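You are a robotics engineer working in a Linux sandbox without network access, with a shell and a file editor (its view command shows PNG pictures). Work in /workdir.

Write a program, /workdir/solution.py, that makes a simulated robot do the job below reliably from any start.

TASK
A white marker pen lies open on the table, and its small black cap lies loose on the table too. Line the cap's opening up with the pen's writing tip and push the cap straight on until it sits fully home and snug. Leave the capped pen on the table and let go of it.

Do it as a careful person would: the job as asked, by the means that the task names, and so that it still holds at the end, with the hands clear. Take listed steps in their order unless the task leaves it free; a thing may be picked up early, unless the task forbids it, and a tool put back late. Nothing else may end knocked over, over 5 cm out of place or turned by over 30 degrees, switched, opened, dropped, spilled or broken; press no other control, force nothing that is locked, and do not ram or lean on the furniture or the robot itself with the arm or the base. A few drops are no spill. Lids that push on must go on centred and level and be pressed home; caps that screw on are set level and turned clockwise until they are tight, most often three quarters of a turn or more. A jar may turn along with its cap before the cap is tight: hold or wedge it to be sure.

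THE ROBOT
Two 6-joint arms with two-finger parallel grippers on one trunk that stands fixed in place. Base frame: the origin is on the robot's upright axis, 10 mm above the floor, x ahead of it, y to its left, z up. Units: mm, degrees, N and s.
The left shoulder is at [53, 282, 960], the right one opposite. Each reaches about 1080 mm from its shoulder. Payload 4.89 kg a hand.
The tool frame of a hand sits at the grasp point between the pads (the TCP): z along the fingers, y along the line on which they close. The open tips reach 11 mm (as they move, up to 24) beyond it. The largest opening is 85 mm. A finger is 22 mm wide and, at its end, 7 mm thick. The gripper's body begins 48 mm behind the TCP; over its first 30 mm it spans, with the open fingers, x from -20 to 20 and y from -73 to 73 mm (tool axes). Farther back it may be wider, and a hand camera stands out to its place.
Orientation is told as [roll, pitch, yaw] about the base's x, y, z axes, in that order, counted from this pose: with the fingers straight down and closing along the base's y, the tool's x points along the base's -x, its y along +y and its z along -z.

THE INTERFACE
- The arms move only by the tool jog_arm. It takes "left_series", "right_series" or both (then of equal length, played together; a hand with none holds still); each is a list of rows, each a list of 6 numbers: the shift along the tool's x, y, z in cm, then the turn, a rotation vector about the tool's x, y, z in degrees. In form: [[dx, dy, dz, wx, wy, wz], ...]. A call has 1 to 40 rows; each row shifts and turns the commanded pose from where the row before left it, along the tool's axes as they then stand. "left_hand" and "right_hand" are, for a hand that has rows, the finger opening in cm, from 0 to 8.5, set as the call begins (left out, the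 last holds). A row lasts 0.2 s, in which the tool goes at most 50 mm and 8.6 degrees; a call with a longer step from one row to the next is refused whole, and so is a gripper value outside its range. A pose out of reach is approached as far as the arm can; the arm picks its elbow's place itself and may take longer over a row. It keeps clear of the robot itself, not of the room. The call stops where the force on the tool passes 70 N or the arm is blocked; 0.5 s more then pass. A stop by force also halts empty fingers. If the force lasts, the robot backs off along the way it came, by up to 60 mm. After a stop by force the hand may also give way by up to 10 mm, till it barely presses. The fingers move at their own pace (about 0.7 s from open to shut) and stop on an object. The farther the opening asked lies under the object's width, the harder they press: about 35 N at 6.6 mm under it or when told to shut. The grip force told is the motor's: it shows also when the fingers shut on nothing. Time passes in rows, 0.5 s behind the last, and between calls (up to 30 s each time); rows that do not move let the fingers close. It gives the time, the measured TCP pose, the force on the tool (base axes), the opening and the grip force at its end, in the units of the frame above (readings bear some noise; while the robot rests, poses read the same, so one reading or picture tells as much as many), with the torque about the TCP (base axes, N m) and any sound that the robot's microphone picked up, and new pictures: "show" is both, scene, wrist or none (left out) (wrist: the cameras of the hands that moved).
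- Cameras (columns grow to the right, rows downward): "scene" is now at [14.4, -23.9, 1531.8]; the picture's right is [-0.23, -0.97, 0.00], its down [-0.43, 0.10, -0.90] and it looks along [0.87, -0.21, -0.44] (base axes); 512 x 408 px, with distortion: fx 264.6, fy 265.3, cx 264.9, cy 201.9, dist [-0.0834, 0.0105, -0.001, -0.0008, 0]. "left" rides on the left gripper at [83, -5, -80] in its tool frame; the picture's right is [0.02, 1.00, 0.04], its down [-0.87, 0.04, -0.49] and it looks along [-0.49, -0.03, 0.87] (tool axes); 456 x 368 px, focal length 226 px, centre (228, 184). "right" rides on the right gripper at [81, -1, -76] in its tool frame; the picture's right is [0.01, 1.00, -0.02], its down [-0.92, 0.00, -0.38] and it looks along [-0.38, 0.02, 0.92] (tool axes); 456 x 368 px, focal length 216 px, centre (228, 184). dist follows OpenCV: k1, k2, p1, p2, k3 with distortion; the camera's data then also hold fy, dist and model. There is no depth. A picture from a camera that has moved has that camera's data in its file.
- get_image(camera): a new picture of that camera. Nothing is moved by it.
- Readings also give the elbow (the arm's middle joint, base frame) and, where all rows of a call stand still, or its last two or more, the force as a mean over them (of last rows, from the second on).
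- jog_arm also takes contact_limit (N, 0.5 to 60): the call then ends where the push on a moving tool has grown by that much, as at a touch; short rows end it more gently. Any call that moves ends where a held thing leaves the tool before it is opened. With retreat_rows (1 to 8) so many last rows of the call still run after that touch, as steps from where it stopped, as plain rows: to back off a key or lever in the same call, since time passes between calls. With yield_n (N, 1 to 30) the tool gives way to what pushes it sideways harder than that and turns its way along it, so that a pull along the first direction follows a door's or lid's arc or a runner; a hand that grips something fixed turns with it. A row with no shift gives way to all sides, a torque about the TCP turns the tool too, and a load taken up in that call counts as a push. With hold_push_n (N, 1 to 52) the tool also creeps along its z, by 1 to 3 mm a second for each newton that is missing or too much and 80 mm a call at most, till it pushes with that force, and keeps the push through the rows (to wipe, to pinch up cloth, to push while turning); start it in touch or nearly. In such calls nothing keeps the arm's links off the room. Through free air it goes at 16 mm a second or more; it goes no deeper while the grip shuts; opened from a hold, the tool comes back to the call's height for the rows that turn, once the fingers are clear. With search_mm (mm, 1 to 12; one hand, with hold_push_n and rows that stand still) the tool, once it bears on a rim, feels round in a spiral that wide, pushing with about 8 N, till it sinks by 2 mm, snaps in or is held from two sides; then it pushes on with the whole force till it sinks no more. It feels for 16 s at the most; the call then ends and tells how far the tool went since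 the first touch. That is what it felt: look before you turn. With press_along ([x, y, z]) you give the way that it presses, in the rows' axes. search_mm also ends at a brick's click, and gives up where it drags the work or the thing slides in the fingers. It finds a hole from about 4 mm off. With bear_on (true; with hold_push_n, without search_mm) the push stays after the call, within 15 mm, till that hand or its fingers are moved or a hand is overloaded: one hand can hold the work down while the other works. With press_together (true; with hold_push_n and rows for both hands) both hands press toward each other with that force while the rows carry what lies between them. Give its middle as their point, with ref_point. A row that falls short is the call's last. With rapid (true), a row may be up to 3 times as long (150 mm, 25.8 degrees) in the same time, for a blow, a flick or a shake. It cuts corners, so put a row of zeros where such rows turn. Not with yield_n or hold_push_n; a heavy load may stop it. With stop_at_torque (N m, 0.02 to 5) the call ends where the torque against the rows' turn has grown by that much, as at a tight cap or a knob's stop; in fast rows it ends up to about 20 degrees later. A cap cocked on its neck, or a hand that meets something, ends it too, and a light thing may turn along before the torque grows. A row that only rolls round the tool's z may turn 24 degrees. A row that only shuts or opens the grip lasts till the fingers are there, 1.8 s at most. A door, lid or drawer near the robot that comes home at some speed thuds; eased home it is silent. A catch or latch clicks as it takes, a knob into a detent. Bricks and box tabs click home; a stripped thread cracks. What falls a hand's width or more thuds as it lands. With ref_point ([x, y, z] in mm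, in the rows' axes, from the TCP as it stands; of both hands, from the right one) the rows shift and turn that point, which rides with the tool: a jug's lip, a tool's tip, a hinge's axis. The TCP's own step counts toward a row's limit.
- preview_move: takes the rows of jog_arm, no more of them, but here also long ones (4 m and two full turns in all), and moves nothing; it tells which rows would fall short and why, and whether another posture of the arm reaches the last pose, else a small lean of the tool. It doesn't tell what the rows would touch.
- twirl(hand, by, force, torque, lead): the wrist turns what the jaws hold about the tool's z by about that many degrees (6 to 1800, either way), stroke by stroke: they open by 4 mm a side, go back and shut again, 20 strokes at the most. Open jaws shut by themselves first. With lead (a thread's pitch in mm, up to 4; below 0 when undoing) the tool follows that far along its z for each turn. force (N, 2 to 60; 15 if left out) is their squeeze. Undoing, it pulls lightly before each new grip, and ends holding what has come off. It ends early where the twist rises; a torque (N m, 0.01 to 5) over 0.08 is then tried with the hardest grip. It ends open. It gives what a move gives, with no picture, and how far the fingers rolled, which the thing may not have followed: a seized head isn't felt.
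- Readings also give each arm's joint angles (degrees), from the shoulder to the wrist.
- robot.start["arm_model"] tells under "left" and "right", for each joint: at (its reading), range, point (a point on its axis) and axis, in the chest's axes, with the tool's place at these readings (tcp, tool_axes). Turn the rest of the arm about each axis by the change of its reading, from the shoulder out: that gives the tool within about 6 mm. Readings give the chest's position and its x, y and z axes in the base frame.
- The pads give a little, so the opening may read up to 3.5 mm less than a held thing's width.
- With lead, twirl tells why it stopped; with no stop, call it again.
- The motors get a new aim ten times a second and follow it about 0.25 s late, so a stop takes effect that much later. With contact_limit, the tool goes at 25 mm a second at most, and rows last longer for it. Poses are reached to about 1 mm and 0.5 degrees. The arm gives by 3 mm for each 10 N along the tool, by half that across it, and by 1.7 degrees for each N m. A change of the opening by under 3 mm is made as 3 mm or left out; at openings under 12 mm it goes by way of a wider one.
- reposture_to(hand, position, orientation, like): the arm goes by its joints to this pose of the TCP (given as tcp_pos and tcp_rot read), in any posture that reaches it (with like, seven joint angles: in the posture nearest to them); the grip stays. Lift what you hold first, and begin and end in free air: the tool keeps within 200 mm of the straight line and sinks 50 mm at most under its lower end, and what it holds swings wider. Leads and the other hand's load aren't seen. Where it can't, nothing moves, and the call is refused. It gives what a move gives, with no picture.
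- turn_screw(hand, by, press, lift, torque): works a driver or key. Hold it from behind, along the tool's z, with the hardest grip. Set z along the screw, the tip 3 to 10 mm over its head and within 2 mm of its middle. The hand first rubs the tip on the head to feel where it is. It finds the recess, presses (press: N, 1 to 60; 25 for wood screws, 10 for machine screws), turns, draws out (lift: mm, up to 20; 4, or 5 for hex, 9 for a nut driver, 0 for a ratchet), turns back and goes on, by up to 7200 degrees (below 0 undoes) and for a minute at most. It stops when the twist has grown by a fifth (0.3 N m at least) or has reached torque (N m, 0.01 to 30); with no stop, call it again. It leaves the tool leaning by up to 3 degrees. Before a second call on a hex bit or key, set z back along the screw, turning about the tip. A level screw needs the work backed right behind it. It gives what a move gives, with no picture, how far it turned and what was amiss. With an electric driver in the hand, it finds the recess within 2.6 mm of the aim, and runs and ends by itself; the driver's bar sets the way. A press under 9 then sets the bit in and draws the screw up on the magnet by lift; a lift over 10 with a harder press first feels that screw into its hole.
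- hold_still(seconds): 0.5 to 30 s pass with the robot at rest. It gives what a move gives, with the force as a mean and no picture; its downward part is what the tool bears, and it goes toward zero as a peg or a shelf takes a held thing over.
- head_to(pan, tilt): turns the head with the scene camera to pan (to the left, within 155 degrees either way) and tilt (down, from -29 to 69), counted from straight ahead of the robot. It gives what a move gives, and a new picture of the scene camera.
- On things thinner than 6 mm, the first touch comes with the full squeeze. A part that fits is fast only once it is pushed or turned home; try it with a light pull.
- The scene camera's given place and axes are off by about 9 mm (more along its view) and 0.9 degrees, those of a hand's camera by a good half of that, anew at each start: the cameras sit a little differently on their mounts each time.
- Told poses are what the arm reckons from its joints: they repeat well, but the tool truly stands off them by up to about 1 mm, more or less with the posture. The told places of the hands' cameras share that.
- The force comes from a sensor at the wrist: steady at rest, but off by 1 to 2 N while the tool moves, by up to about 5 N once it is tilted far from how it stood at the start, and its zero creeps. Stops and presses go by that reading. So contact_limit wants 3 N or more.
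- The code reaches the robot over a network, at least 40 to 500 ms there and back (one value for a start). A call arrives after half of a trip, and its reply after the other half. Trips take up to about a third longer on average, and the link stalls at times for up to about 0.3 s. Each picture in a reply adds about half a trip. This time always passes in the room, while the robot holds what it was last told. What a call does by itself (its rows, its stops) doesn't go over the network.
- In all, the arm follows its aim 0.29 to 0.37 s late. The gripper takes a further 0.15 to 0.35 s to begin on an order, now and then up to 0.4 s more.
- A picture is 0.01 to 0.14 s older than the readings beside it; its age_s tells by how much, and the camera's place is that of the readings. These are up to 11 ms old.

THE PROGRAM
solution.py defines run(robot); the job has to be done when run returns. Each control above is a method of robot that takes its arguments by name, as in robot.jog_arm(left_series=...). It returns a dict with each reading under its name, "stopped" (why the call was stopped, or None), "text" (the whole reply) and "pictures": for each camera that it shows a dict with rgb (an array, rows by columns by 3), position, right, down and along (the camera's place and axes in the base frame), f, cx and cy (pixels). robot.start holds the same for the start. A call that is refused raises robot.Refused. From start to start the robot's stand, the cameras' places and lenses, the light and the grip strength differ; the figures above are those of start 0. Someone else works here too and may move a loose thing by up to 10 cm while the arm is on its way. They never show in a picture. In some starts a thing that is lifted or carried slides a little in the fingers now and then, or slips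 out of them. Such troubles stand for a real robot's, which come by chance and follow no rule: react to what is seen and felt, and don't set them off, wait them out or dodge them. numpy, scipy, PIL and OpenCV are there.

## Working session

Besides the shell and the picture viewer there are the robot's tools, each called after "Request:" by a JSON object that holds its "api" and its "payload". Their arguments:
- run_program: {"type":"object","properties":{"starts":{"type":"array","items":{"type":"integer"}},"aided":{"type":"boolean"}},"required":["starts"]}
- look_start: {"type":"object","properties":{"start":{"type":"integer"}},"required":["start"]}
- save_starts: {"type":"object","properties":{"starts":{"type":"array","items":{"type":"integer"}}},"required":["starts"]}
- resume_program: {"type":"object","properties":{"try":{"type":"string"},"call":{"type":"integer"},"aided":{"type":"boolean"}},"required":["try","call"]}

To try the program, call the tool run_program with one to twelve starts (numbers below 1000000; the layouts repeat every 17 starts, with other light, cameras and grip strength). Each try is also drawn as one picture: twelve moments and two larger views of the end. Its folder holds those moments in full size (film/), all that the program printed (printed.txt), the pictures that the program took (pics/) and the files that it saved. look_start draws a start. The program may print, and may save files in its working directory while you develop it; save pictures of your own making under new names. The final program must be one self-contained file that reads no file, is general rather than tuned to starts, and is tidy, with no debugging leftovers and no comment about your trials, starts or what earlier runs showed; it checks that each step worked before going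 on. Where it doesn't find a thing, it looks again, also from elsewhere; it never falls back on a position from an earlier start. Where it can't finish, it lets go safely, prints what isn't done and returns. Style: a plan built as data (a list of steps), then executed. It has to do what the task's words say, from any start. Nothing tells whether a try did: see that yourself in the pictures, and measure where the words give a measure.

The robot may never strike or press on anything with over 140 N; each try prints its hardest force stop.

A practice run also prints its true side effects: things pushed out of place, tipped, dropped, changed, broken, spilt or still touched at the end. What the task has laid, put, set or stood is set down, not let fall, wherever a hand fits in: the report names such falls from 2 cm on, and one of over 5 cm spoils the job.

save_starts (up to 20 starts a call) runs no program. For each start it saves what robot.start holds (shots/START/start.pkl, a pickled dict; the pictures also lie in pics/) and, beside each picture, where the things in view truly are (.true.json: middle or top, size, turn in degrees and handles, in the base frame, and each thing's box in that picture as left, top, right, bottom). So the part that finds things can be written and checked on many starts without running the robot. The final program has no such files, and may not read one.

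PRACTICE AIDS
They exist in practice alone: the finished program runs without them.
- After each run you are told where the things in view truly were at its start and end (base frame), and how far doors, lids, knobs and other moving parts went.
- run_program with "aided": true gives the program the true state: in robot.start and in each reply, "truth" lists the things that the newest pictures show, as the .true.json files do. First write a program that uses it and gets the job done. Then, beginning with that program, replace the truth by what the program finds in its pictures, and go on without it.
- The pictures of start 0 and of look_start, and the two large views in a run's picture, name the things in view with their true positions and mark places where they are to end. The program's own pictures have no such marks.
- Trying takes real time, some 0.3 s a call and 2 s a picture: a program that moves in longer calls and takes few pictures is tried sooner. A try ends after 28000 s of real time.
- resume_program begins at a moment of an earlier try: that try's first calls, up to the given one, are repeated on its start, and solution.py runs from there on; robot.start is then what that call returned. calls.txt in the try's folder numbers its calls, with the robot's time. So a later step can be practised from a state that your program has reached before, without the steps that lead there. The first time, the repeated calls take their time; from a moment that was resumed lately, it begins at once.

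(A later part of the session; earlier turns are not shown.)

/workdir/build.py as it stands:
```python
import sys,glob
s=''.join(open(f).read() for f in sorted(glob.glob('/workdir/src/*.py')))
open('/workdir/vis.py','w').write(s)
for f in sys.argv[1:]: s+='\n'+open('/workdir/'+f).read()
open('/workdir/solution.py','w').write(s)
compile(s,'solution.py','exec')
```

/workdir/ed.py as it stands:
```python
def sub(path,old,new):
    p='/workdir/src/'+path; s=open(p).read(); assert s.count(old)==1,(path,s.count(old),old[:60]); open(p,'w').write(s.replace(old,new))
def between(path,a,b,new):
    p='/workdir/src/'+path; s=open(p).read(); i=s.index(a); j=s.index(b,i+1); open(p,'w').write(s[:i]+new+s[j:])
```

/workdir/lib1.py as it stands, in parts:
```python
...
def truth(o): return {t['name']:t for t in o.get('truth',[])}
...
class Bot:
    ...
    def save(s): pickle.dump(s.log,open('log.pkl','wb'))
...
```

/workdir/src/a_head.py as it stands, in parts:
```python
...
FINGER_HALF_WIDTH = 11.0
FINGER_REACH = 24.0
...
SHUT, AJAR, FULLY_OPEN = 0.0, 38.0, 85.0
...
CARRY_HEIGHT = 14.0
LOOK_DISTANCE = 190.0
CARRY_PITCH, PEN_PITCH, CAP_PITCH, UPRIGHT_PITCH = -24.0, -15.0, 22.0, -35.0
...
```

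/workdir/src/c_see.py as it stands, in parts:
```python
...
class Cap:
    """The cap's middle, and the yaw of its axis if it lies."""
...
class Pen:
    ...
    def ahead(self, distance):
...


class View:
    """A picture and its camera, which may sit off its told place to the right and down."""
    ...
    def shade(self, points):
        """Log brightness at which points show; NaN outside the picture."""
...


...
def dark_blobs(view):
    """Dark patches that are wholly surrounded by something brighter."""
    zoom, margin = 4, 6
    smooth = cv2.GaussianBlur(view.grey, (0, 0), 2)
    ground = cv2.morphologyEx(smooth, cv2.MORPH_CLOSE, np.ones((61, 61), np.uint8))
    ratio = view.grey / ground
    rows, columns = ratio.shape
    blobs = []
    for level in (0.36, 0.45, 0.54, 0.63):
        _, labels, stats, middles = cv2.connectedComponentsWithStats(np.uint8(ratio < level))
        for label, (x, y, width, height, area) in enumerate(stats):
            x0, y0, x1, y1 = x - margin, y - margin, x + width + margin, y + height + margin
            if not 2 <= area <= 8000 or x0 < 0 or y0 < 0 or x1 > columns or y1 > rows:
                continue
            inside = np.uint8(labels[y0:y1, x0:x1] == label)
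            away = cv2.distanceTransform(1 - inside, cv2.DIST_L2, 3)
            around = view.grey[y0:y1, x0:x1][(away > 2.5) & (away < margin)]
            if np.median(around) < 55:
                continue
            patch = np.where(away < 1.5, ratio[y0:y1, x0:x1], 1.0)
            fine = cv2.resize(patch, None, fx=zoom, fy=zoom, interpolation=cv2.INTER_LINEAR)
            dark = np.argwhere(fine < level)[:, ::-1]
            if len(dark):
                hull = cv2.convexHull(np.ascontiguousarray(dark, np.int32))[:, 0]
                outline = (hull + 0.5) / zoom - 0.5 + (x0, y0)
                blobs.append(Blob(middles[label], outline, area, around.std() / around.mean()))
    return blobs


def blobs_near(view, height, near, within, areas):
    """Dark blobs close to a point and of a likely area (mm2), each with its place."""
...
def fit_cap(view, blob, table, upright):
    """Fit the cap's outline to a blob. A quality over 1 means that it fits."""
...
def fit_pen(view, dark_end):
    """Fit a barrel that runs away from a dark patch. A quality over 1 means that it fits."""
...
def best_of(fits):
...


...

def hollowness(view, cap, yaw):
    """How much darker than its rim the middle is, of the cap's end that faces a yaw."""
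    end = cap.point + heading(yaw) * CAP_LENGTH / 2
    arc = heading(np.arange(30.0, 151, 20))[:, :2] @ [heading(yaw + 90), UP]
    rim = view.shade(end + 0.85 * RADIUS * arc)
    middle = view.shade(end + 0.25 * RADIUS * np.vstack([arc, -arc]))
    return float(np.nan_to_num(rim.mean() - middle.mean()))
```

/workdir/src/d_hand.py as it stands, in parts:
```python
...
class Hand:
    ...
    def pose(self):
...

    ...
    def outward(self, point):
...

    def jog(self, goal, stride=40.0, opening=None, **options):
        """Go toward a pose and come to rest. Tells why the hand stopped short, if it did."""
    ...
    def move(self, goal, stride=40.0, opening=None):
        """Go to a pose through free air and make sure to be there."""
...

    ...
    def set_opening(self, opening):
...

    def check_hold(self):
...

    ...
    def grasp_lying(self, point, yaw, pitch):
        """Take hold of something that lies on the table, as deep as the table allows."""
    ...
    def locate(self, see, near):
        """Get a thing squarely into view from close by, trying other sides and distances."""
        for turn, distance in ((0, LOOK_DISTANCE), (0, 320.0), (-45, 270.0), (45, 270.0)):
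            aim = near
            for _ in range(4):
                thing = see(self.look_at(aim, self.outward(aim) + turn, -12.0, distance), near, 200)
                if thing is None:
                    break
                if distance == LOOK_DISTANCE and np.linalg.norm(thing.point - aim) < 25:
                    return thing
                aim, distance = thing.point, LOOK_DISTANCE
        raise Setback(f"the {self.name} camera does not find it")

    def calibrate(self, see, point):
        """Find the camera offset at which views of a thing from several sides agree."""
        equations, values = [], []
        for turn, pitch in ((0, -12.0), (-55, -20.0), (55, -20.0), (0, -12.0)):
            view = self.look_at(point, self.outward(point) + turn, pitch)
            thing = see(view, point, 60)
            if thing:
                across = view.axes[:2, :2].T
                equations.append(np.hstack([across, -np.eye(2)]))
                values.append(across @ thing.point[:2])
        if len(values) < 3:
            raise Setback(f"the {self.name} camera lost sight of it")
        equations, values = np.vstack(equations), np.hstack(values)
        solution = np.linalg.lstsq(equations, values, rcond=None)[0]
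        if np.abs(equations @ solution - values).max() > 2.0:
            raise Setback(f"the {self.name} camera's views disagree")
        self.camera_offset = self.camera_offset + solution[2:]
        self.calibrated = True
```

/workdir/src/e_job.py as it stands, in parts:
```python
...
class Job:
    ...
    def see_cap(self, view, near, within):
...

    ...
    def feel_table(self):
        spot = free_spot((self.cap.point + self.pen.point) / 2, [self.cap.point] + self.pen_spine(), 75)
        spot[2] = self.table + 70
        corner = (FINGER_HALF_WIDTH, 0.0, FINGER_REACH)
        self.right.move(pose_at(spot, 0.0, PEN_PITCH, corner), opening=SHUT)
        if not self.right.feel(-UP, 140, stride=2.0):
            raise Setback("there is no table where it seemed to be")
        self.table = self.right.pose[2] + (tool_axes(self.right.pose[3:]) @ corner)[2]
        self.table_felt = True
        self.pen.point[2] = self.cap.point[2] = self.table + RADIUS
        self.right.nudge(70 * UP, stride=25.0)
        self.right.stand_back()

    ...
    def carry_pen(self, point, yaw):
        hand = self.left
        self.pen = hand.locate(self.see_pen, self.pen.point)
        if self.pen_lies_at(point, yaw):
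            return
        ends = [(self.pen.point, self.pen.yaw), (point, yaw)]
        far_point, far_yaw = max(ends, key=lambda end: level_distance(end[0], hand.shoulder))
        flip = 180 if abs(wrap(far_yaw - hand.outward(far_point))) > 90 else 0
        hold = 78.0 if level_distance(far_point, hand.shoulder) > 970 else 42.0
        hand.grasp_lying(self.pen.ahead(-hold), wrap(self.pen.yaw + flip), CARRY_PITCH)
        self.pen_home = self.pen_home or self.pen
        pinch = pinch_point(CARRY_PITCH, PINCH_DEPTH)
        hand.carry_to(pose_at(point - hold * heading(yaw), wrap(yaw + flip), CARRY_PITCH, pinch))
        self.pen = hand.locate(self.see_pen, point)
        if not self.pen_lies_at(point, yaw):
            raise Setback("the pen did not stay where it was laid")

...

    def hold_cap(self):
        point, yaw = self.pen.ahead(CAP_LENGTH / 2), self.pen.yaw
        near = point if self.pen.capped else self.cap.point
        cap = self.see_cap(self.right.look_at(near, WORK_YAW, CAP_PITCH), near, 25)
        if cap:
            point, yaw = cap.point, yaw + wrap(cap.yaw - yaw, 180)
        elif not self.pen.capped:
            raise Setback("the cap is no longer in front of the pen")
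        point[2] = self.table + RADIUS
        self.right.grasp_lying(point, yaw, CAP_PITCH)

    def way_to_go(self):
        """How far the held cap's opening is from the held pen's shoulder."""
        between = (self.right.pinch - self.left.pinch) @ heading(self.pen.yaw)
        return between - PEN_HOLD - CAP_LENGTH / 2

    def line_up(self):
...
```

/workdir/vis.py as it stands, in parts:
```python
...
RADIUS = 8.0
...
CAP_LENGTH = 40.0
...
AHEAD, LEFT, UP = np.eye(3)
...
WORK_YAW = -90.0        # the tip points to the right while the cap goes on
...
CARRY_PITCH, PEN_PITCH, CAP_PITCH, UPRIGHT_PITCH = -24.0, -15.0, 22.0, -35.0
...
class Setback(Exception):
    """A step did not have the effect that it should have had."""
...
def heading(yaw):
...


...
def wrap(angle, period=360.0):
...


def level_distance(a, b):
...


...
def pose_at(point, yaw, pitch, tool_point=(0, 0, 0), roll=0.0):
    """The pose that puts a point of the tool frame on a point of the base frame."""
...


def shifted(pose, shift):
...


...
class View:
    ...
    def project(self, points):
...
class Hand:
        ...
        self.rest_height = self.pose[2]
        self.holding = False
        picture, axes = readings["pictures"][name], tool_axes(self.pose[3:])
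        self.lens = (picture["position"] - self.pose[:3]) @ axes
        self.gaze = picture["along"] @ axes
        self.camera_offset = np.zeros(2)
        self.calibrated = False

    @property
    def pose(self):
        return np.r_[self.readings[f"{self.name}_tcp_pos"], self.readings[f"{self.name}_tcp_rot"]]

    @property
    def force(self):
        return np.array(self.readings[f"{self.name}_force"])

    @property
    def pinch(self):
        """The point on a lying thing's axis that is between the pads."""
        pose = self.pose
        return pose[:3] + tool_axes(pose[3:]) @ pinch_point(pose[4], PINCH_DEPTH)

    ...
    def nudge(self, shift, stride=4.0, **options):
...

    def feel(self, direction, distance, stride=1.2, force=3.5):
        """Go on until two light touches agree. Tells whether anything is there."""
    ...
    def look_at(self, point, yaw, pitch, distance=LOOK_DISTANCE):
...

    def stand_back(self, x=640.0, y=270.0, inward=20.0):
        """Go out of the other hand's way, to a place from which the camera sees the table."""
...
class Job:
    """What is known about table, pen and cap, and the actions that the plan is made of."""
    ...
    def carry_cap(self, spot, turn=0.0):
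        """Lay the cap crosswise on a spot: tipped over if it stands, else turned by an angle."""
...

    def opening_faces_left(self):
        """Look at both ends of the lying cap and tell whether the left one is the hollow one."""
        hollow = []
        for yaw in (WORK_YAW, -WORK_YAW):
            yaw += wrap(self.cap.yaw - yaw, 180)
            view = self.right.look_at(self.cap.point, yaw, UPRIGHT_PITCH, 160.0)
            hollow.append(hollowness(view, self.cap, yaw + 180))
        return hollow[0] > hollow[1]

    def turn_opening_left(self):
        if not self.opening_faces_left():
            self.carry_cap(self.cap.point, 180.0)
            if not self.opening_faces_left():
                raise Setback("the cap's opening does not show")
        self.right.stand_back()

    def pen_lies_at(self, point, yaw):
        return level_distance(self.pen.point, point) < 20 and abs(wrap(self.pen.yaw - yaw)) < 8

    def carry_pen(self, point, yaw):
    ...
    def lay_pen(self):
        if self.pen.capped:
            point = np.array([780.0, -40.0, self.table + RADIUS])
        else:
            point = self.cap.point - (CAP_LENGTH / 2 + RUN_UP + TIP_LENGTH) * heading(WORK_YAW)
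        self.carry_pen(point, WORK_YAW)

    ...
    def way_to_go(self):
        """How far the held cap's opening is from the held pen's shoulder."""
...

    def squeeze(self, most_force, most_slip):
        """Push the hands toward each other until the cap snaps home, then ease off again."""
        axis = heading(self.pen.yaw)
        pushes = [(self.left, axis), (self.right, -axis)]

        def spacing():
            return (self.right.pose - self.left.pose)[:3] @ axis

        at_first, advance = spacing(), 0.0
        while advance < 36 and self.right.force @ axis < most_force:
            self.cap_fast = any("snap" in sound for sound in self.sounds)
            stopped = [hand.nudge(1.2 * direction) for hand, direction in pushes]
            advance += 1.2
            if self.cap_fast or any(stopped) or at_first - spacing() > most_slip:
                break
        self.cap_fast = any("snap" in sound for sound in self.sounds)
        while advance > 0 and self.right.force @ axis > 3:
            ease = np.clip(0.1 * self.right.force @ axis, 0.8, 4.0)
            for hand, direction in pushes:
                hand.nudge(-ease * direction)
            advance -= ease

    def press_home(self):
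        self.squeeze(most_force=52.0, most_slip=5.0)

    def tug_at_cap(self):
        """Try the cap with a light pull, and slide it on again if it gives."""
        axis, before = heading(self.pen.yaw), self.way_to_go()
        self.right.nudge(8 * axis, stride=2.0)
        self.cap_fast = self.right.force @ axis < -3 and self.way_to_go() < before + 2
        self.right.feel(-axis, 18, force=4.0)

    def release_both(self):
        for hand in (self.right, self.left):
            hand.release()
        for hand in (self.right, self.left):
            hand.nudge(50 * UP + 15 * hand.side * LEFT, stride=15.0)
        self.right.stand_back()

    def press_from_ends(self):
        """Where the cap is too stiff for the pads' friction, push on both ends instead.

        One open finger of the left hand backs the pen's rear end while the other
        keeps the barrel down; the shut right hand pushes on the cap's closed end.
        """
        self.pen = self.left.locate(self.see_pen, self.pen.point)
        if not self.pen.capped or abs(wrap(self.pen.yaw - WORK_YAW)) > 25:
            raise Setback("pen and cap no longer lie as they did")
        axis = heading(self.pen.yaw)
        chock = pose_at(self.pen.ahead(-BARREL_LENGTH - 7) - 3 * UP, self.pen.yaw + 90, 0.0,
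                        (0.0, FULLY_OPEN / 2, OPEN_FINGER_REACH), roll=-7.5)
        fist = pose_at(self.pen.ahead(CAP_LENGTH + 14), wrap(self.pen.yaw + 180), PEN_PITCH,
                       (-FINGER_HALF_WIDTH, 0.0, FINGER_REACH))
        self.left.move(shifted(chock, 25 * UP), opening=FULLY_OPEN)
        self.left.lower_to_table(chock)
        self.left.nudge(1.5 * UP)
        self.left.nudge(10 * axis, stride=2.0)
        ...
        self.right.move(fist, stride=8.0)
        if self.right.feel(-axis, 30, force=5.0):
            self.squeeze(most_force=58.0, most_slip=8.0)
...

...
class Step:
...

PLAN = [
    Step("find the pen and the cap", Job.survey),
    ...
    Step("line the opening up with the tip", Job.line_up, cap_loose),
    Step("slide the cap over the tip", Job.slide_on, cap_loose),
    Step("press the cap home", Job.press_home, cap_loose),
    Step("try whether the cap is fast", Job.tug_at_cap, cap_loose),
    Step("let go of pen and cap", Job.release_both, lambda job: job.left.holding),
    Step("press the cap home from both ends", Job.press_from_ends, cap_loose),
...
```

```bash
cd /workdir && python - <<'EOF'
from ed import *
s=open('src/c_see.py').read()
s=s[:s.index('def hollowness')]+'''def end_shade(view, cap, yaw):
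    """The shade of the darkest part of the cap's end that faces a yaw."""
    face = np.array(list(product(np.linspace(-RADIUS, RADIUS, 17), repeat=2)))
    points = cap.point + heading(yaw) * CAP_LENGTH / 2 + face @ [heading(yaw + 90), UP]
    return np.percentile(view.shade(points), 8)


'''
open('src/c_see.py','w').write(s)
between('e_job.py','    def opening_faces_left','    def pen_lies_at','''    def opening_faces_left(self):
        """Look at both ends of the lying cap: the hole is much darker than the closed end."""
        shades = []
        for yaw in (WORK_YAW, -WORK_YAW):
            yaw += wrap(self.cap.yaw - yaw, 180)
            view = self.right.look_at(self.cap.point, yaw, UPRIGHT_PITCH, 160.0)
            shades.append(end_shade(view, self.cap, yaw + 180))
        if not abs(shades[0] - shades[1]) > 0.25:
            raise Setback("both ends of the cap look alike")
        return shades[0] < shades[1]

    def turn_opening_left(self):
        if not self.opening_faces_left():
            self.carry_cap(self.cap.point, 180.0)
            if not self.opening_faces_left():
                raise Setback("the cap's opening still faces away")
        self.right.stand_back()

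''')
sub('e_job.py','''            point = np.array([780.0, -40.0, self.table + RADIUS])
''','''            point = np.clip(self.pen.point, (735, -100, 0), (815, 70, np.inf))
''')
between('e_job.py','    def squeeze','    def release_both','''    def squeeze(self, most_force, most_slip):
        """Push the hands toward each other until the cap snaps home, then ease off again."""
        axis = heading(self.pen.yaw)

        def spacing():
            return (self.right.pose - self.left.pose)[:3] @ axis

        def close_in(distance):
            return self.left.nudge(distance * axis) or self.right.nudge(-distance * axis)

        at_first, advance, stopped = spacing(), 0.0, None
        while not (stopped or self.snap_heard() or advance > 40
                   or self.right.force @ axis > most_force or at_first - spacing() > most_slip):
            stopped = close_in(1.2)
            advance += 1.2
        self.cap_fast = self.snap_heard()
        strain = advance - (at_first - spacing()) / 2
        for _ in range(3):
            if self.right.force @ axis > 3:
                close_in(-strain / 3)

    def snap_heard(self):
        return any("snap" in sound for sound in self.sounds)

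    def press_home(self):
        grip = min(self.left.grip_force, self.right.grip_force)
        self.squeeze(most_force=np.clip(0.8 * grip, 28, 52), most_slip=4.5)

    def tug_at_cap(self):
        """A cap that is found on the pen is home already if it stands a light pull."""
        axis, before = heading(self.pen.yaw), self.way_to_go()
        self.right.nudge(9 * axis, stride=2.0)
        self.cap_fast = self.right.force @ axis < -5 and self.way_to_go() < before + 1.5
        self.right.nudge(-9 * axis, stride=2.0)

''')
sub('e_job.py','''        if self.right.feel(-axis, 30, force=5.0):''','''        if self.right.nudge(-35 * axis, stride=1.5, contact_limit=5.0):''')
sub('e_job.py','''    Step("try whether the cap is fast", Job.tug_at_cap, cap_loose),
''','')
sub('e_job.py','''    Step("slide the cap over''','''    Step("try whether the cap is fast", Job.tug_at_cap, cap_in_doubt),
    Step("slide the cap over''')
sub('e_job.py','''PLAN = [''','''def cap_in_doubt(job):
    return job.pen.capped and not job.cap_fast


PLAN = [''')
sub('d_hand.py','''    @property
    def pinch(self):''','''    @property
    def grip_force(self):
        return self.readings[f"{self.name}_grasp_force"]

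    @property
    def pinch(self):''')
EOF
python build.py dev_tail.py
cat > t5.py <<'EOF'
import pickle,glob,sys
from multiprocessing import Pool
import vis
from vis import *
from lib1 import truth
def one(d):
    L=pickle.load(open(d+'/log.pkl','rb')); tz=truth(L[0])['marker cap']['centre'][2]-20; R=[]
    for i,o in enumerate(L):
        if o['call'] not in('get_image','head_to'): continue
        (k,p),=o['pictures'].items(); v=View(p,o['offs'].get(k,(0,0))); T=truth(o)
        if len(T)<2: continue
        c=np.array(T['marker cap']['centre']); pc=np.array(T['marker pen']['centre']); capped=np.linalg.norm(c-pc)<62
        tag=o['tag']
        if tag=='turn_opening_left':
            yaw=90 if v.position[1]>c[1] else -90
            R.append((d,i,tag,'end',yaw,end_shade(v,Cap(c,0,0,1),yaw))); continue
        if k!='right' or tag=='survey':
            F=[fit_pen(v,pt) for _,pt in blobs_near(v,tz+8,pc,500 if tag=='survey' else 230,(25,1600))]
            ok=[f for f in F if level_distance(f.ahead(-33.5),pc)<(35 if tag=='survey' else 16) and (heading(f.yaw)@[1,-1,0])>0]; bad=[f for f in F if not any(f is g for g in ok)]
            a,b=best_of(ok),best_of(bad)
            R.append((d,i,tag+k[0],'pen',a.quality if a else 0,b.quality if b else 0,a and a.capped!=capped,a and (a.ahead(-33.5)-pc)[:2],bool(o['offs']['left'].any())))
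        if (k!='left' or tag=='survey'):
            F=[fit_cap(v,b,tz,u) for b,_ in blobs_near(v,tz+16,c,500 if tag=='survey' else 230,(120,1600)) for u in(0,1)]
            ok=[f for f in F if level_distance(f.point,c)<(40 if tag=='survey' else 18)]; bad=[f for f in F if not any(f is g for g in ok)]
            a,b=best_of(ok),best_of(bad)
            R.append((d,i,tag+k[0],'cap',a.quality if a else 0,b.quality if b else 0,a and bool(a.upright)!=(c[2]>tz+14),a and (a.point-c)[:2],bool(o['offs']['right'].any())))
    return R
if __name__=='__main__':
    R=sum(Pool(6).map(one,sorted(sum((glob.glob(g) for g in sys.argv[1:]),[]))),[])
    np.set_printoptions(precision=1,suppress=True,linewidth=200)
    E=[r for r in R if r[3]=='end']; print('end diff',np.array([a[5]-b[5] for a,b in zip(E[::2],E[1::2])]))
    for key in sorted({(r[3],r[2]) for r in R if r[3]!='end'}):
        S=[r for r in R if (r[3],r[2])==key]; q=np.array([r[4] for r in S]); b=np.array([r[5] for r in S])
        e=[np.linalg.norm(r[7]) for r in S if r[8] and r[4]>1]
        print(key,len(S),'q low',np.sort(q)[:5],'med %.1f'%np.median(q),'false',np.sort(b)[-3:],'flagwrong',sum(bool(r[6]) for r in S if r[4]>1),'err',np.sort(e)[-3:],[(r[0][5:],r[1]) for r in sorted(S,key=lambda r:r[4])[:2]])
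EOF
python t5.py 'runs/011*' 'runs/010_start[06]'
```

```text
end diff [-2.6 -2.8 -2.4 -2.3 -2.7 -2.2 -1.6 -1.9 -3.1 -2.5 -2.1 -2.1 -2.6 -2.2  0.8 -2.2 -2.  -2.9 -2.6 -2.5 -2.5  1.  -2.1 -2.3 -2.8 -2.4]
('cap', 'examine_capr') 94 q low [2.4 2.6 2.6 2.6 2.7] med 5.0 false [1.3 1.3 1.3] flagwrong 0 err [1.7 1.8 2. ] [('011_start9', 30), ('011_start9', 223)]
('cap', 'hold_capr') 15 q low [1.9 2.1 2.2 2.3 2.3] med 2.9 false [0.6 0.6 0.6] flagwrong 0 err [1.  1.4 1.7] [('010_start6', 87), ('011_start15', 206)]
('cap', 'lay_capr') 16 q low [2.5 2.5 2.6 2.8 3. ] med 3.7 false [0.6 0.6 0.6] flagwrong 0 err [1.7 1.7 1.9] [('011_start2', 52), ('011_start1', 47)]
('cap', 'surveyl') 22 q low [0.  0.  1.  2.2 2.2] med 3.0 false [0.6 0.7 1.3] flagwrong 0 err [ 3.5  3.6 11.7] [('011_start2', 2), ('011_start4', 2)]
('cap', 'surveyr') 22 q low [1.9 2.5 2.8 2.8 3.1] med 4.2 false [0.6 0.6 0.6] flagwrong 6 err [4.  4.1 4.1] [('011_start9', 217), ('011_start9', 273)]
('cap', 'surveys') 22 q low [0.  2.2 2.5 2.6 2.7] med 4.2 false [2.3 3.  3.3] flagwrong 8 err [11.4 11.5 11.6] [('011_start15', 174), ('011_start9', 151)]
('pen', 'examine_penl') 79 q low [1.2 1.6 1.7 1.7 1.7] med 2.3 false [0.9 0.9 1. ] flagwrong 0 err [1.2 1.2 1.2] [('011_start2', 13), ('011_start9', 191)]
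('pen', 'lay_penl') 30 q low [1.6 1.6 1.6 1.6 1.6] med 2.1 false [0.8 0.9 1.1] flagwrong 0 err [1.5 2.1 2.6] [('011_start8', 74), ('011_start3', 74)]
('pen', 'press_from_endsl') 2 q low [2.5 2.5] med 2.5 false [0.  0.1] flagwrong 0 err [0.8 0.8] [('011_start15', 146), ('011_start15', 264)]
('pen', 'put_pen_backl') 26 q low [1.8 1.9 1.9 1.9 2.1] med 2.4 false [0.5 0.6 0.8] flagwrong 0 err [1.9 2.1 2.3] [('011_start15', 350), ('011_start11', 142)]
('pen', 'surveyl') 22 q low [1.4 1.4 1.5 1.5 1.5] med 2.2 false [0.7 0.7 1. ] flagwrong 0 err [4.3 4.4 8.8] [('011_start9', 215), ('011_start9', 271)]
('pen', 'surveyr') 22 q low [0.9 1.4 1.5 2.1 2.3] med 2.5 false [0.7 1.  1.1] flagwrong 0 err [5.4 5.4 5.5] [('011_start7', 4), ('011_start14', 4)]
('pen', 'surveys') 22 q low [0. 0. 0. 0. 0.] med 1.3 false [1.  1.  1.4] flagwrong 0 err [12.8 12.8 34.5] [('011_start10', 5), ('011_start15', 5)]
```

```bash
cd /workdir && cat > p_fallback.py <<'EOF'
def press_home(job): job.squeeze(most_force=4, most_slip=4.5)
for _s in PLAN:
    if _s.action is Job.press_home: _s.action=press_home
EOF
python build.py p_fallback.py dev_tail.py
```

```text
(no output)
```

Request:
{"api": "run_program", "payload": {"starts": [4,9,15,12,13,16,17,18,19,20,21,22], "aided": true}}

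```text
start 4: the program ran to its end; ended at 355 s after 175 calls; force stops 0; side effects: none; picture: runs/012_start4/film.png
truly, at the start (base frame, mm): marker pen middle [862.0, -24.0, 808.0], turned -97.0 degrees; marker cap middle [787.0, -206.0, 820.0], turned -159.0 degrees
truly, at the end (base frame, mm): marker pen middle [862.0, -24.0, 808.0], turned -96.0 degrees; marker cap middle [915.0, -30.0, 808.0], turned -96.0 degrees
Done: the cap is home and the pen lies on the table.
calls 176 cpu 4 heard [('press_from_ends', 45)]

start 9: the program ran to its end; ended at 321 s after 166 calls; force stops 0; side effects: none; picture: runs/012_start9/film.png
truly, at the start (base frame, mm): marker pen middle [845.0, 38.0, 816.0], turned -95.0 degrees; marker cap middle [772.0, -151.0, 828.0], turned 168.0 degrees
truly, at the end (base frame, mm): marker pen middle [845.0, 38.0, 816.0], turned -94.0 degrees; marker cap middle [898.0, 34.0, 816.0], turned 86.0 degrees
Done: the cap is home and the pen lies on the table.
calls 167 cpu 4 heard [('press_from_ends', 27)]

start 15: the program ran to its end; ended at 351 s after 178 calls; force stops 0; side effects: none; picture: runs/012_start15/film.png
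truly, at the start (base frame, mm): marker pen middle [873.0, 47.0, 805.0], turned -95.0 degrees; marker cap middle [802.0, -137.0, 817.0], turned 161.0 degrees
truly, at the end (base frame, mm): marker pen middle [873.0, 46.0, 805.0], turned -95.0 degrees
Done: the cap is home and the pen lies on the table.
calls 179 cpu 3 heard [('press_from_ends', 45)]

start 12: the program ran to its end; ended at 286 s after 156 calls; force stops 0; side effects: none; picture: runs/012_start12/film.png
truly, at the start (base frame, mm): marker pen middle [880.0, 112.0, 799.0], turned -88.0 degrees; marker cap middle [829.0, -84.0, 811.0], turned 176.0 degrees
truly, at the end (base frame, mm): marker pen middle [881.0, 112.0, 799.0], turned -88.0 degrees; marker cap middle [935.0, 113.0, 799.0], turned -88.0 degrees
Done: the cap is home and the pen lies on the table.
calls 157 cpu 4 heard [('press_from_ends', 10)]

start 13: the program ran to its end; ended at 392 s after 178 calls; force stops 0; side effects: none; picture: runs/012_start13/film.png
truly, at the start (base frame, mm): marker pen middle [893.0, 49.0, 803.0], turned -91.0 degrees; marker cap middle [821.0, -147.0, 815.0], turned -132.0 degrees
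truly, at the end (base frame, mm): marker pen middle [894.0, 49.0, 803.0], turned -90.0 degrees
Done: the cap is home and the pen lies on the table.
calls 179 cpu 5 heard [('press_from_ends', 38)]

start 16: the program ran to its end; ended at 217 s after 113 calls; force stops 0; side effects: none; picture: runs/012_start16/film.png
truly, at the start (base frame, mm): marker pen middle [879.0, 77.0, 816.0], turned -92.0 degrees; marker cap middle [801.0, -129.0, 828.0], turned 127.0 degrees
truly, at the end (base frame, mm): marker pen middle [879.0, 77.0, 816.0], turned -92.0 degrees; marker cap middle [933.0, 75.0, 816.0], turned -92.0 degrees
Done: the cap is home and the pen lies on the table.
calls 114 cpu 3 heard [('slide_on', 2)]

start 17: the program ran to its end; ended at 332 s after 159 calls; force stops 0; side effects: none; picture: runs/012_start17/film.png
truly, at the start (base frame, mm): marker pen middle [894.0, 56.0, 798.0], turned -95.0 degrees; marker cap middle [812.0, -148.0, 810.0], turned -159.0 degrees
truly, at the end (base frame, mm): marker pen middle [894.0, 57.0, 798.0], turned -95.0 degrees
Done: the cap is home and the pen lies on the table.
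calls 160 cpu 4 heard [('press_from_ends', 16)]

start 18: the program ran to its end; ended at 363 s after 175 calls; force stops 0; side effects: none; picture: runs/012_start18/film.png
truly, at the start (base frame, mm): marker pen middle [856.0, 30.0, 814.0], turned -92.0 degrees; marker cap middle [782.0, -156.0, 826.0], turned -134.0 degrees
truly, at the end (base frame, mm): marker pen middle [855.0, 30.0, 814.0], turned -91.0 degrees
Done: the cap is home and the pen lies on the table.
calls 176 cpu 4 heard [('press_from_ends', 41)]

start 19: the program ran to its end; ended at 310 s after 164 calls; force stops 0; side effects: none; picture: runs/012_start19/film.png
truly, at the start (base frame, mm): marker pen middle [894.0, 7.0, 809.0], turned -94.0 degrees; marker cap middle [806.0, -191.0, 821.0], turned 127.0 degrees
truly, at the end (base frame, mm): marker pen middle [894.0, 7.0, 809.0], turned -93.0 degrees
Done: the cap is home and the pen lies on the table.
calls 165 cpu 4 heard [('press_from_ends', 17)]

start 20: the program ran to its end; ended at 322 s after 156 calls; force stops 0; side effects: none; picture: runs/012_start20/film.png
truly, at the start (base frame, mm): marker pen middle [862.0, 223.0, 804.0], turned -85.0 degrees; marker cap middle [823.0, 13.0, 816.0], turned 126.0 degrees
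truly, at the end (base frame, mm): marker pen middle [863.0, 222.0, 804.0], turned -84.0 degrees; marker cap middle [916.0, 228.0, 804.0], turned 96.0 degrees
Done: the cap is home and the pen lies on the table.
calls 157 cpu 5 heard [('press_from_ends', 11)]

start 21: the program ran to its end; ended at 613 s after 291 calls; force stops 0; side effects: marker was pushed out of place; picture: runs/012_start21/film.png
truly, at the start (base frame, mm): marker pen middle [862.0, -24.0, 808.0], turned -97.0 degrees; marker cap middle [787.0, -206.0, 820.0], turned -159.0 degrees
truly, at the end (base frame, mm): marker pen middle [791.0, -44.0, 808.0], turned 177.0 degrees; marker cap middle [790.0, -166.0, 808.0], turned 180.0 degrees
Could not take hold of the cap: the cap is no longer in front of the pen.
Could not take hold of the cap: the cap is no longer in front of the pen.
Could not take hold of the cap: the cap is no longer in front of the pen.
Could not take hold of the cap: the cap is no longer in front of the pen.
Could not take hold of the cap: the cap is no longer in front of the pen.
Could not take hold of the cap: the cap is no longer in front of the pen.
Could not take hold of the cap: the cap is no longer in front of the pen.
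Not done: take hold of the cap; line the opening up with the tip; try whether the cap is fast; slide the cap over the tip; press the cap home; let go of pen and cap; press the cap home from both ends; put the capped pen back in its place
calls 292 cpu 14 heard []

start 22: the program ran to its end; ended at 332 s after 161 calls; force stops 0; side effects: none; picture: runs/012_start22/film.png
truly, at the start (base frame, mm): marker pen middle [840.0, 183.0, 807.0], turned -87.0 degrees; marker cap middle [802.0, -13.0, 819.0], turned -146.0 degrees
truly, at the end (base frame, mm): marker pen middle [840.0, 183.0, 807.0], turned -87.0 degrees; marker cap middle [894.0, 186.0, 807.0], turned -87.0 degrees
Done: the cap is home and the pen lies on the table.
calls 162 cpu 4 heard [('press_from_ends', 22)]
```

```bash
cd /workdir && python t5.py 'runs/012*' | cut -c1-220; cat > t6.py <<'EOF'
import pickle,glob,sys
from vis import *
from lib1 import truth
from PIL import Image, ImageDraw
tiles=[]
tag=sys.argv[1]
for d in sorted(sum((glob.glob(g) for g in sys.argv[2:]),[])):
    L=pickle.load(open(d+'/log.pkl','rb'))
    for o in [o for o in L if o['tag']==tag and o['call']=='get_image'][:1]:
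        v=View(o['pictures']['right'],o['offs']['right']); c=np.array(truth(o)['marker cap']['centre'])
        e=v.project(c); x,y=np.int_(e.round()); r=44
        im=Image.fromarray(np.uint8(o['pictures']['right']['rgb'])).crop((x-r,y-r,x+r,y+r)).resize((176,176),Image.NEAREST); dr=ImageDraw.Draw(im)
        F=[fit_cap(v,b,o['table'],False).quality for b,_ in blobs_near(v,c[2]+8,c,25,(120,1600))]
        dr.text((2,2),f"{d[5:]}\n"+' '.join('%.1f'%q for q in F),fill=(255,0,0))
        tiles.append(im)
S=Image.new('RGB',(176*8,176*((len(tiles)+7)//8)))
for k,t in enumerate(tiles): S.paste(t,(176*(k%8),176*(k//8)))
S.save('my/s5.png')
EOF
python t6.py hold_cap 'runs/01[12]*'
```

```text
end diff [-2.7 -2.6 -1.4 -2.4 -2.2 -2.3 -2.  -2.9 -2.8 -2.4 -2.3 -2.7 -2.5 -2.5 -2.6 -1.8 -2.3 -2.4]
('cap', 'examine_capr') 85 q low [2.6 2.9 3.  3.2 3.2] med 4.6 false [1.1 1.1 1.2] flagwrong 0 err [1.1 1.3 1.5] [('012_start9', 30), ('012_start21', 98)]
('cap', 'hold_capr') 18 q low [0.9 0.9 0.9 0.9 0.9] med 1.9 false [0.6 0.6 0.6] flagwrong 0 err [0.8 1.  1.3] [('012_start21', 80), ('012_start21', 249)]
('cap', 'lay_capr') 12 q low [3.  3.  3.3 3.3 3.3] med 3.7 false [0.6 0.7 0.8] flagwrong 0 err [1.  1.1 1.4] [('012_start19', 50), ('012_start9', 49)]
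('cap', 'surveyl') 18 q low [0.  2.3 2.7 2.8 2.8] med 3.2 false [0.5 0.5 0.7] flagwrong 0 err [10.6 10.7 10.9] [('012_start4', 2), ('012_start18', 2)]
('cap', 'surveyr') 18 q low [3.3 3.5 3.6 3.7 3.7] med 4.4 false [0.7 0.8 1. ] flagwrong 1 err [0.4 0.4 0.4] [('012_start21', 194), ('012_start21', 90)]
('cap', 'surveys') 18 q low [3.1 3.2 3.2 3.2 3.5] med 4.2 false [2.9 3.  3.3] flagwrong 5 err [36.2 36.3 36.3] [('012_start21', 160), ('012_start21', 226)]
('pen', 'examine_penl') 72 q low [1.6 1.6 1.7 1.7 1.8] med 2.3 false [0.9 1.  1.1] flagwrong 0 err [0.7 0.7 0.8] [('012_start15', 12), ('012_start15', 14)]
('pen', 'lay_penl') 30 q low [1.6 1.7 1.7 1.7 1.7] med 1.9 false [0.9 0.9 0.9] flagwrong 0 err [1.6 1.6 1.8] [('012_start18', 73), ('012_start4', 71)]
('pen', 'press_from_endsl') 10 q low [2.3 2.3 2.4 2.4 2.4] med 2.4 false [0.5 0.5 0.7] flagwrong 0 err [0.6 1.2 2.2] [('012_start4', 100), ('012_start18', 103)]
('pen', 'put_pen_backl') 22 q low [1.8 1.9 1.9 2.  2.2] med 2.3 false [0.4 0.7 0.8] flagwrong 0 err [1.3 1.5 1.7] [('012_start15', 176), ('012_start17', 157)]
('pen', 'surveyl') 18 q low [2.1 2.1 2.2 2.2 2.2] med 2.3 false [1.7 1.7 1.7] flagwrong 0 err [7.6 7.6 7.7] [('012_start21', 2), ('012_start21', 257)]
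('pen', 'surveyr') 18 q low [1.5 1.7 2.  2.  2.3] med 2.4 false [0.8 0.9 1. ] flagwrong 0 err [2.6 2.6 2.7] [('012_start16', 4), ('012_start13', 4)]
('pen', 'surveys') 18 q low [0. 0. 0. 0. 0.] med 0.0 false [2.3 2.3 2.3] flagwrong 0 err [] [('012_start15', 5), ('012_start21', 5)]
```

View /workdir/my/s5.png

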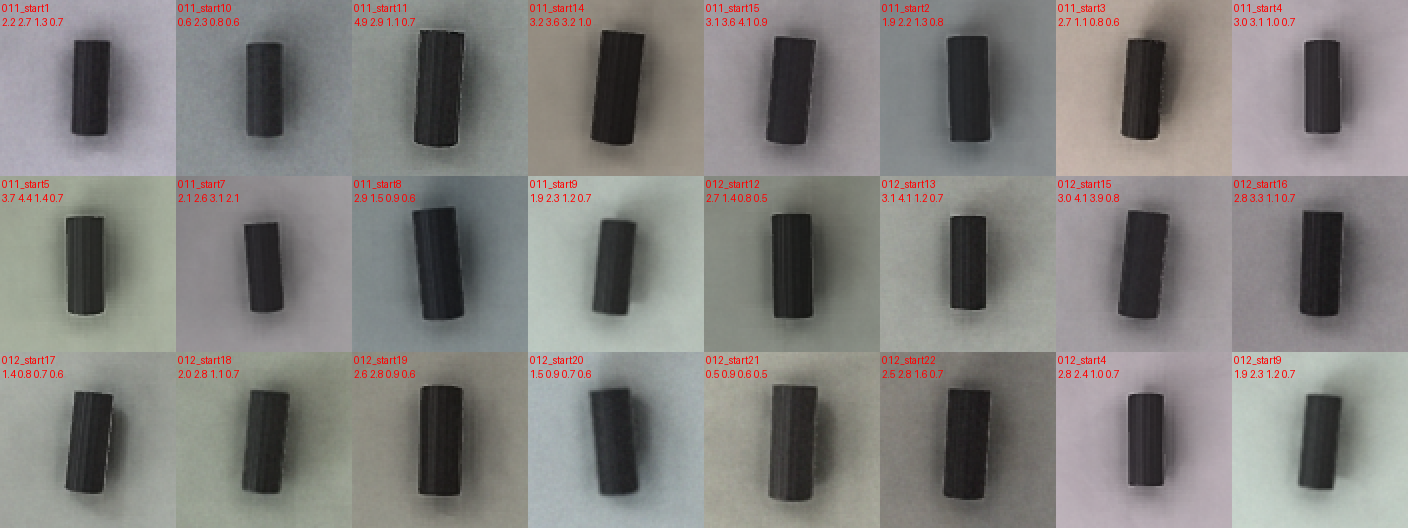

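```bash
cd /workdir && python - <<'EOF'
from ed import *
sub('c_see.py','for level in (0.36, 0.45, 0.54, 0.63):','for level in (0.3, 0.35, 0.4, 0.45, 0.5, 0.56, 0.63):')
between('e_job.py','    def hold_cap','    def way_to_go','''    def hold_cap(self):
        if self.pen.capped:
            point, yaw = self.pen.ahead(CAP_LENGTH / 2 + 2), self.pen.yaw
            self.right.look_at(point, WORK_YAW, CAP_PITCH)
        else:
            point, yaw = self.cap_before_pen()
        self.right.grasp_lying(np.r_[point[:2], self.table + RADIUS], yaw, CAP_PITCH)

    def cap_before_pen(self):
        for yaw, pitch in ((WORK_YAW, CAP_PITCH), (0.0, LOOK_PITCH), (45.0, LOOK_PITCH)):
            cap = self.see_cap(self.right.look_at(self.cap.point, yaw, pitch), self.cap.point, 20)
            if cap and not cap.upright and abs(wrap(cap.yaw - WORK_YAW, 180)) < 20:
                return cap.point, WORK_YAW + wrap(cap.yaw - WORK_YAW, 180)
        raise Setback("the cap is no longer in front of the pen")

''')
sub('a_head.py','LOOK_DISTANCE = 190.0','LOOK_DISTANCE, LOOK_PITCH = 190.0, -12.0')
sub('d_hand.py','''                thing = see(self.look_at(aim, self.outward(aim) + turn, -12.0, distance), near, 200)
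''','''                view = self.look_at(aim, self.outward(aim) + turn, LOOK_PITCH, distance)
                thing = see(view, near, 200)
''')
sub('d_hand.py','((0, -12.0), (-55, -20.0), (55, -20.0), (0, -12.0))','((0, LOOK_PITCH), (-55, -20.0), (55, -20.0), (0, LOOK_PITCH))')
sub('e_job.py','''        self.right.nudge(-9 * axis, stride=2.0)
''','''        if self.cap_fast:
            self.right.nudge(-9 * axis, stride=2.0)
''')
between('e_job.py','        far_point, far_yaw','        hand.grasp_lying(self.pen.ahead(-hold)','''        flip = min((0, 180), key=lambda turn: max(abs(wrap(angle + turn - hand.outward(place)))
                                                  for place, angle in ends))
        far = max(level_distance(place, hand.shoulder) for place, _ in ends) > 970
        hold = 78.0 if far else 42.0
''')
between('e_job.py','        spot[2] = self.table + 70','            raise Setback("there is no table','''        spot[2] = self.table + 45
        corner = (FINGER_HALF_WIDTH, 0.0, FINGER_REACH)
        self.right.jog(pose_at(spot, 0.0, PEN_PITCH, corner), 5.0, SHUT, contact_limit=8.0)
        if not self.right.feel(-UP, self.right.pose[2] - self.table + 40, stride=2.0):
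''')
EOF
cat > p_faults.py <<'EOF'
# fault injection, chosen by the start's hand position
_init=Job.__init__
def _new(self,robot):
    _init(self,robot)
    k=FAULTS[round(robot.start['left_tcp_pos'][0]*10)] ; print('FAULT',k); job=self
    def once(obj,name,fn,skip=0):
        old=getattr(obj,name); st={'n':0}
        def f(*a,**kw):
            st['n']+=1
            return fn(old,*a,**kw) if st['n']==skip+1 else old(*a,**kw)
        setattr(obj,name,f)
    def drop(hand,frac):
        def fn(old,pose):
            hand.move(shifted(hand.pose,14*UP)); hand.move(hand.pose+(shifted(pose,14*UP)-hand.pose)*frac); hand.set_opening(38); hand.nudge(30*UP); hand.set_opening(0); hand.check_hold()
        return fn
    if k=='dropcap': once(self.right,'carry_to',drop(self.right,.5))
    if k=='droppen': once(self.left,'carry_to',drop(self.left,.5))
    if k=='dropback': once(self.left,'carry_to',drop(self.left,.5),1)
    if k=='misspen': once(self.left,'grasp_lying',lambda old,p,y,t:old(p+[0,22,0],y,t))
    if k=='misscap': once(self.right,'grasp_lying',lambda old,p,y,t:old(p+[50,0,0],y,t))
    if k=='offcap': once(self.right,'grasp_lying',lambda old,p,y,t:old(p+[0,-10,0],y,t))
    if k=='knock':
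        def fn(old,*a):
            c=old(*a); c.point=c.point+[0,22,0]; return c
        once(self.right,'locate',fn,1)
    if k=='flipcap': once(self.right,'carry_to',lambda old,p:old(np.r_[p[:5],90]))
    if k=='penround':
        def fn(old,p):
            old(np.r_[p[:3]+[0,90,0],p[3:5],-170]); raise Setback('turned')
        once(self.left,'carry_to',fn)
    if k=='deaf':
        def fn(old,*a,**kw):
            old(*a,**kw); job.sounds.clear(); job.cap_fast=False
        once(self,'squeeze',fn)
    if k=='aside':
        def fn(old):
            job.right.nudge(np.array([6.,0,0])); return old()
        once(self,'way_to_go',fn)
    if k=='loose':
        def fn(old,*a,**kw): raise Setback('test')
        once(self,'squeeze',fn)
Job.__init__=_new
EOF
python - <<'EOF'
import pickle
ks=['dropcap','droppen','dropback','misspen','misscap','offcap','knock','flipcap','penround','deaf','aside','loose']
F={round(pickle.load(open(f'/workdir/shots/{100+i}/start.pkl','rb'))['left_tcp_pos'][0]*10):k for i,k in enumerate(ks)}
assert len(F)==12
open('/workdir/p_faults.py','a').write(f'FAULTS={F}\n')
EOF
python build.py p_faults.py dev_tail.py
```

```text
(no output)
```

Request:
{"api": "run_program", "payload": {"starts": [100,101,102,103,104,105,106,107,108,109,110,111], "aided": true}}

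```text
start 100: the program ran to its end; ended at 376 s after 169 calls; force stops 0; side effects: none; picture: runs/013_start100/film.png
truly, at the start (base frame, mm): marker pen middle [873.0, 47.0, 805.0], turned -95.0 degrees; marker cap middle [802.0, -137.0, 817.0], turned 161.0 degrees
truly, at the end (base frame, mm): marker pen middle [873.0, 45.0, 805.0], turned 85.0 degrees
FAULT dropcap
Could not lay the cap on its side: the right hand has no proper hold.
Done: the cap is home and the pen lies on the table.
calls 170 cpu 8 heard [('press_home', 34)]

start 101: the program ran to its end; ended at 380 s after 181 calls; force stops 0; side effects: none; picture: runs/013_start101/film.png
truly, at the start (base frame, mm): marker pen middle [879.0, 77.0, 816.0], turned -92.0 degrees; marker cap middle [801.0, -129.0, 828.0], turned 127.0 degrees
truly, at the end (base frame, mm): marker pen middle [880.0, 77.0, 816.0], turned -92.0 degrees
FAULT droppen
Could not lay the pen with its tip to the opening: the left hand has no proper hold.
Done: the cap is home and the pen lies on the table.
calls 182 cpu 7 heard [('press_home', 30)]

start 102: the program ran to its end; ended at 374 s after 167 calls; force stops 0; side effects: none; picture: runs/013_start102/film.png
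truly, at the start (base frame, mm): marker pen middle [894.0, 56.0, 798.0], turned -95.0 degrees; marker cap middle [812.0, -148.0, 810.0], turned -159.0 degrees
truly, at the end (base frame, mm): marker pen middle [894.0, 56.0, 798.0], turned -95.0 degrees; marker cap middle [947.0, 51.0, 798.0], turned 85.0 degrees
FAULT dropback
Could not put the capped pen back in its place: the left hand has no proper hold.
Done: the cap is home and the pen lies on the table.
calls 168 cpu 6 heard [('press_home', 20)]

start 103: the program ran to its end; ended at 435 s after 222 calls; force stops 0; side effects: none; picture: runs/013_start103/film.png
truly, at the start (base frame, mm): marker pen middle [856.0, 30.0, 814.0], turned -92.0 degrees; marker cap middle [782.0, -156.0, 826.0], turned -134.0 degrees
truly, at the end (base frame, mm): marker pen middle [856.0, 30.0, 814.0], turned 88.0 degrees
FAULT misspen
Could not lay the pen with its tip to the opening: something is under the left hand's fingers.
Done: the cap is home and the pen lies on the table.
calls 223 cpu 7 heard [('press_from_ends', 41)]

start 104: the program ran to its end; ended at 397 s after 167 calls; force stops 0; side effects: none; picture: runs/013_start104/film.png
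truly, at the start (base frame, mm): marker pen middle [894.0, 7.0, 809.0], turned -94.0 degrees; marker cap middle [806.0, -191.0, 821.0], turned 127.0 degrees
truly, at the end (base frame, mm): marker pen middle [895.0, 6.0, 809.0], turned -93.0 degrees
FAULT misscap
Could not take hold of the cap: the right hand has no proper hold.
Done: the cap is home and the pen lies on the table.
calls 168 cpu 8 heard [('press_home', 9)]

start 105: the program ran to its end; ended at 429 s after 187 calls; force stops 0; side effects: none; picture: runs/013_start105/film.png
truly, at the start (base frame, mm): marker pen middle [862.0, 223.0, 804.0], turned -85.0 degrees; marker cap middle [823.0, 13.0, 816.0], turned 126.0 degrees
truly, at the end (base frame, mm): marker pen middle [862.0, 223.0, 804.0], turned -84.0 degrees; marker cap middle [915.0, 228.0, 804.0], turned 96.0 degrees
FAULT offcap
Could not slide the cap over the tip: the cap stopped 11 mm from the pen's shoulder.
Done: the cap is home and the pen lies on the table.
calls 188 cpu 8 heard [('press_home', 21)]

start 106: the program ran to its end; ended at 324 s after 168 calls; force stops 0; side effects: none; picture: runs/013_start106/film.png
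truly, at the start (base frame, mm): marker pen middle [862.0, -24.0, 808.0], turned -97.0 degrees; marker cap middle [787.0, -206.0, 820.0], turned -159.0 degrees
truly, at the end (base frame, mm): marker pen middle [861.0, -25.0, 808.0], turned -96.0 degrees
FAULT knock
Could not lay the cap on its side: something is in the way beside the cap.
Done: the cap is home and the pen lies on the table.
calls 169 cpu 15 heard [('press_home', 20)]

start 107: the program ran to its end; ended at 364 s after 177 calls; force stops 0; side effects: none; picture: runs/013_start107/film.png
truly, at the start (base frame, mm): marker pen middle [840.0, 183.0, 807.0], turned -87.0 degrees; marker cap middle [802.0, -13.0, 819.0], turned -146.0 degrees
truly, at the end (base frame, mm): marker pen middle [841.0, 183.0, 807.0], turned -87.0 degrees; marker cap middle [895.0, 186.0, 807.0], turned -87.0 degrees
FAULT flipcap
Could not lay the cap on its side: the right hand did not arrive (out of reach).
Done: the cap is home and the pen lies on the table.
calls 178 cpu 8 heard [('press_home', 14)]

start 108: the program ran to its end; ended at 384 s after 176 calls; force stops 0; side effects: none; picture: runs/013_start108/film.png
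truly, at the start (base frame, mm): marker pen middle [862.0, 108.0, 800.0], turned -93.0 degrees; marker cap middle [779.0, -84.0, 812.0], turned 159.0 degrees
truly, at the end (base frame, mm): marker pen middle [862.0, 98.0, 800.0], turned 88.0 degrees; marker cap middle [916.0, 96.0, 800.0], turned -92.0 degrees
FAULT penround
Could not lay the pen with its tip to the opening: turned.
Done: the cap is home and the pen lies on the table.
calls 177 cpu 8 heard [('press_home', 31)]

start 109: the program ran to its end; ended at 474 s after 240 calls; force stops 0; side effects: none; picture: runs/013_start109/film.png
truly, at the start (base frame, mm): marker pen middle [880.0, 109.0, 802.0], turned -88.0 degrees; marker cap middle [823.0, -88.0, 814.0], turned 153.0 degrees
truly, at the end (base frame, mm): marker pen middle [880.0, 108.0, 802.0], turned -87.0 degrees; marker cap middle [933.0, 111.0, 802.0], turned 92.0 degrees
FAULT deaf
Could not press the cap home from both ends: the cap has not snapped home.
Done: the cap is home and the pen lies on the table.
calls 241 cpu 8 heard [('press_home', 28)]

start 110: the program ran to its end; ended at 440 s after 186 calls; force stops 0; side effects: none; picture: runs/013_start110/film.png
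truly, at the start (base frame, mm): marker pen middle [899.0, 40.0, 806.0], turned -91.0 degrees; marker cap middle [837.0, -174.0, 818.0], turned 174.0 degrees
truly, at the end (base frame, mm): marker pen middle [899.0, 39.0, 807.0], turned -91.0 degrees
FAULT aside
Could not slide the cap over the tip: the cap stopped 25 mm from the pen's shoulder.
Done: the cap is home and the pen lies on the table.
calls 187 cpu 9 heard [('press_home', 20)]

start 111: the program ran to its end; ended at 338 s after 172 calls; force stops 0; side effects: none; picture: runs/013_start111/film.png
truly, at the start (base frame, mm): marker pen middle [845.0, 38.0, 816.0], turned -95.0 degrees; marker cap middle [772.0, -151.0, 828.0], turned 168.0 degrees
truly, at the end (base frame, mm): marker pen middle [844.0, 38.0, 816.0], turned -94.0 degrees
FAULT loose
Could not press the cap home: test.
Done: the cap is home and the pen lies on the table.
calls 173 cpu 8 heard [('press_home', 19)]
```

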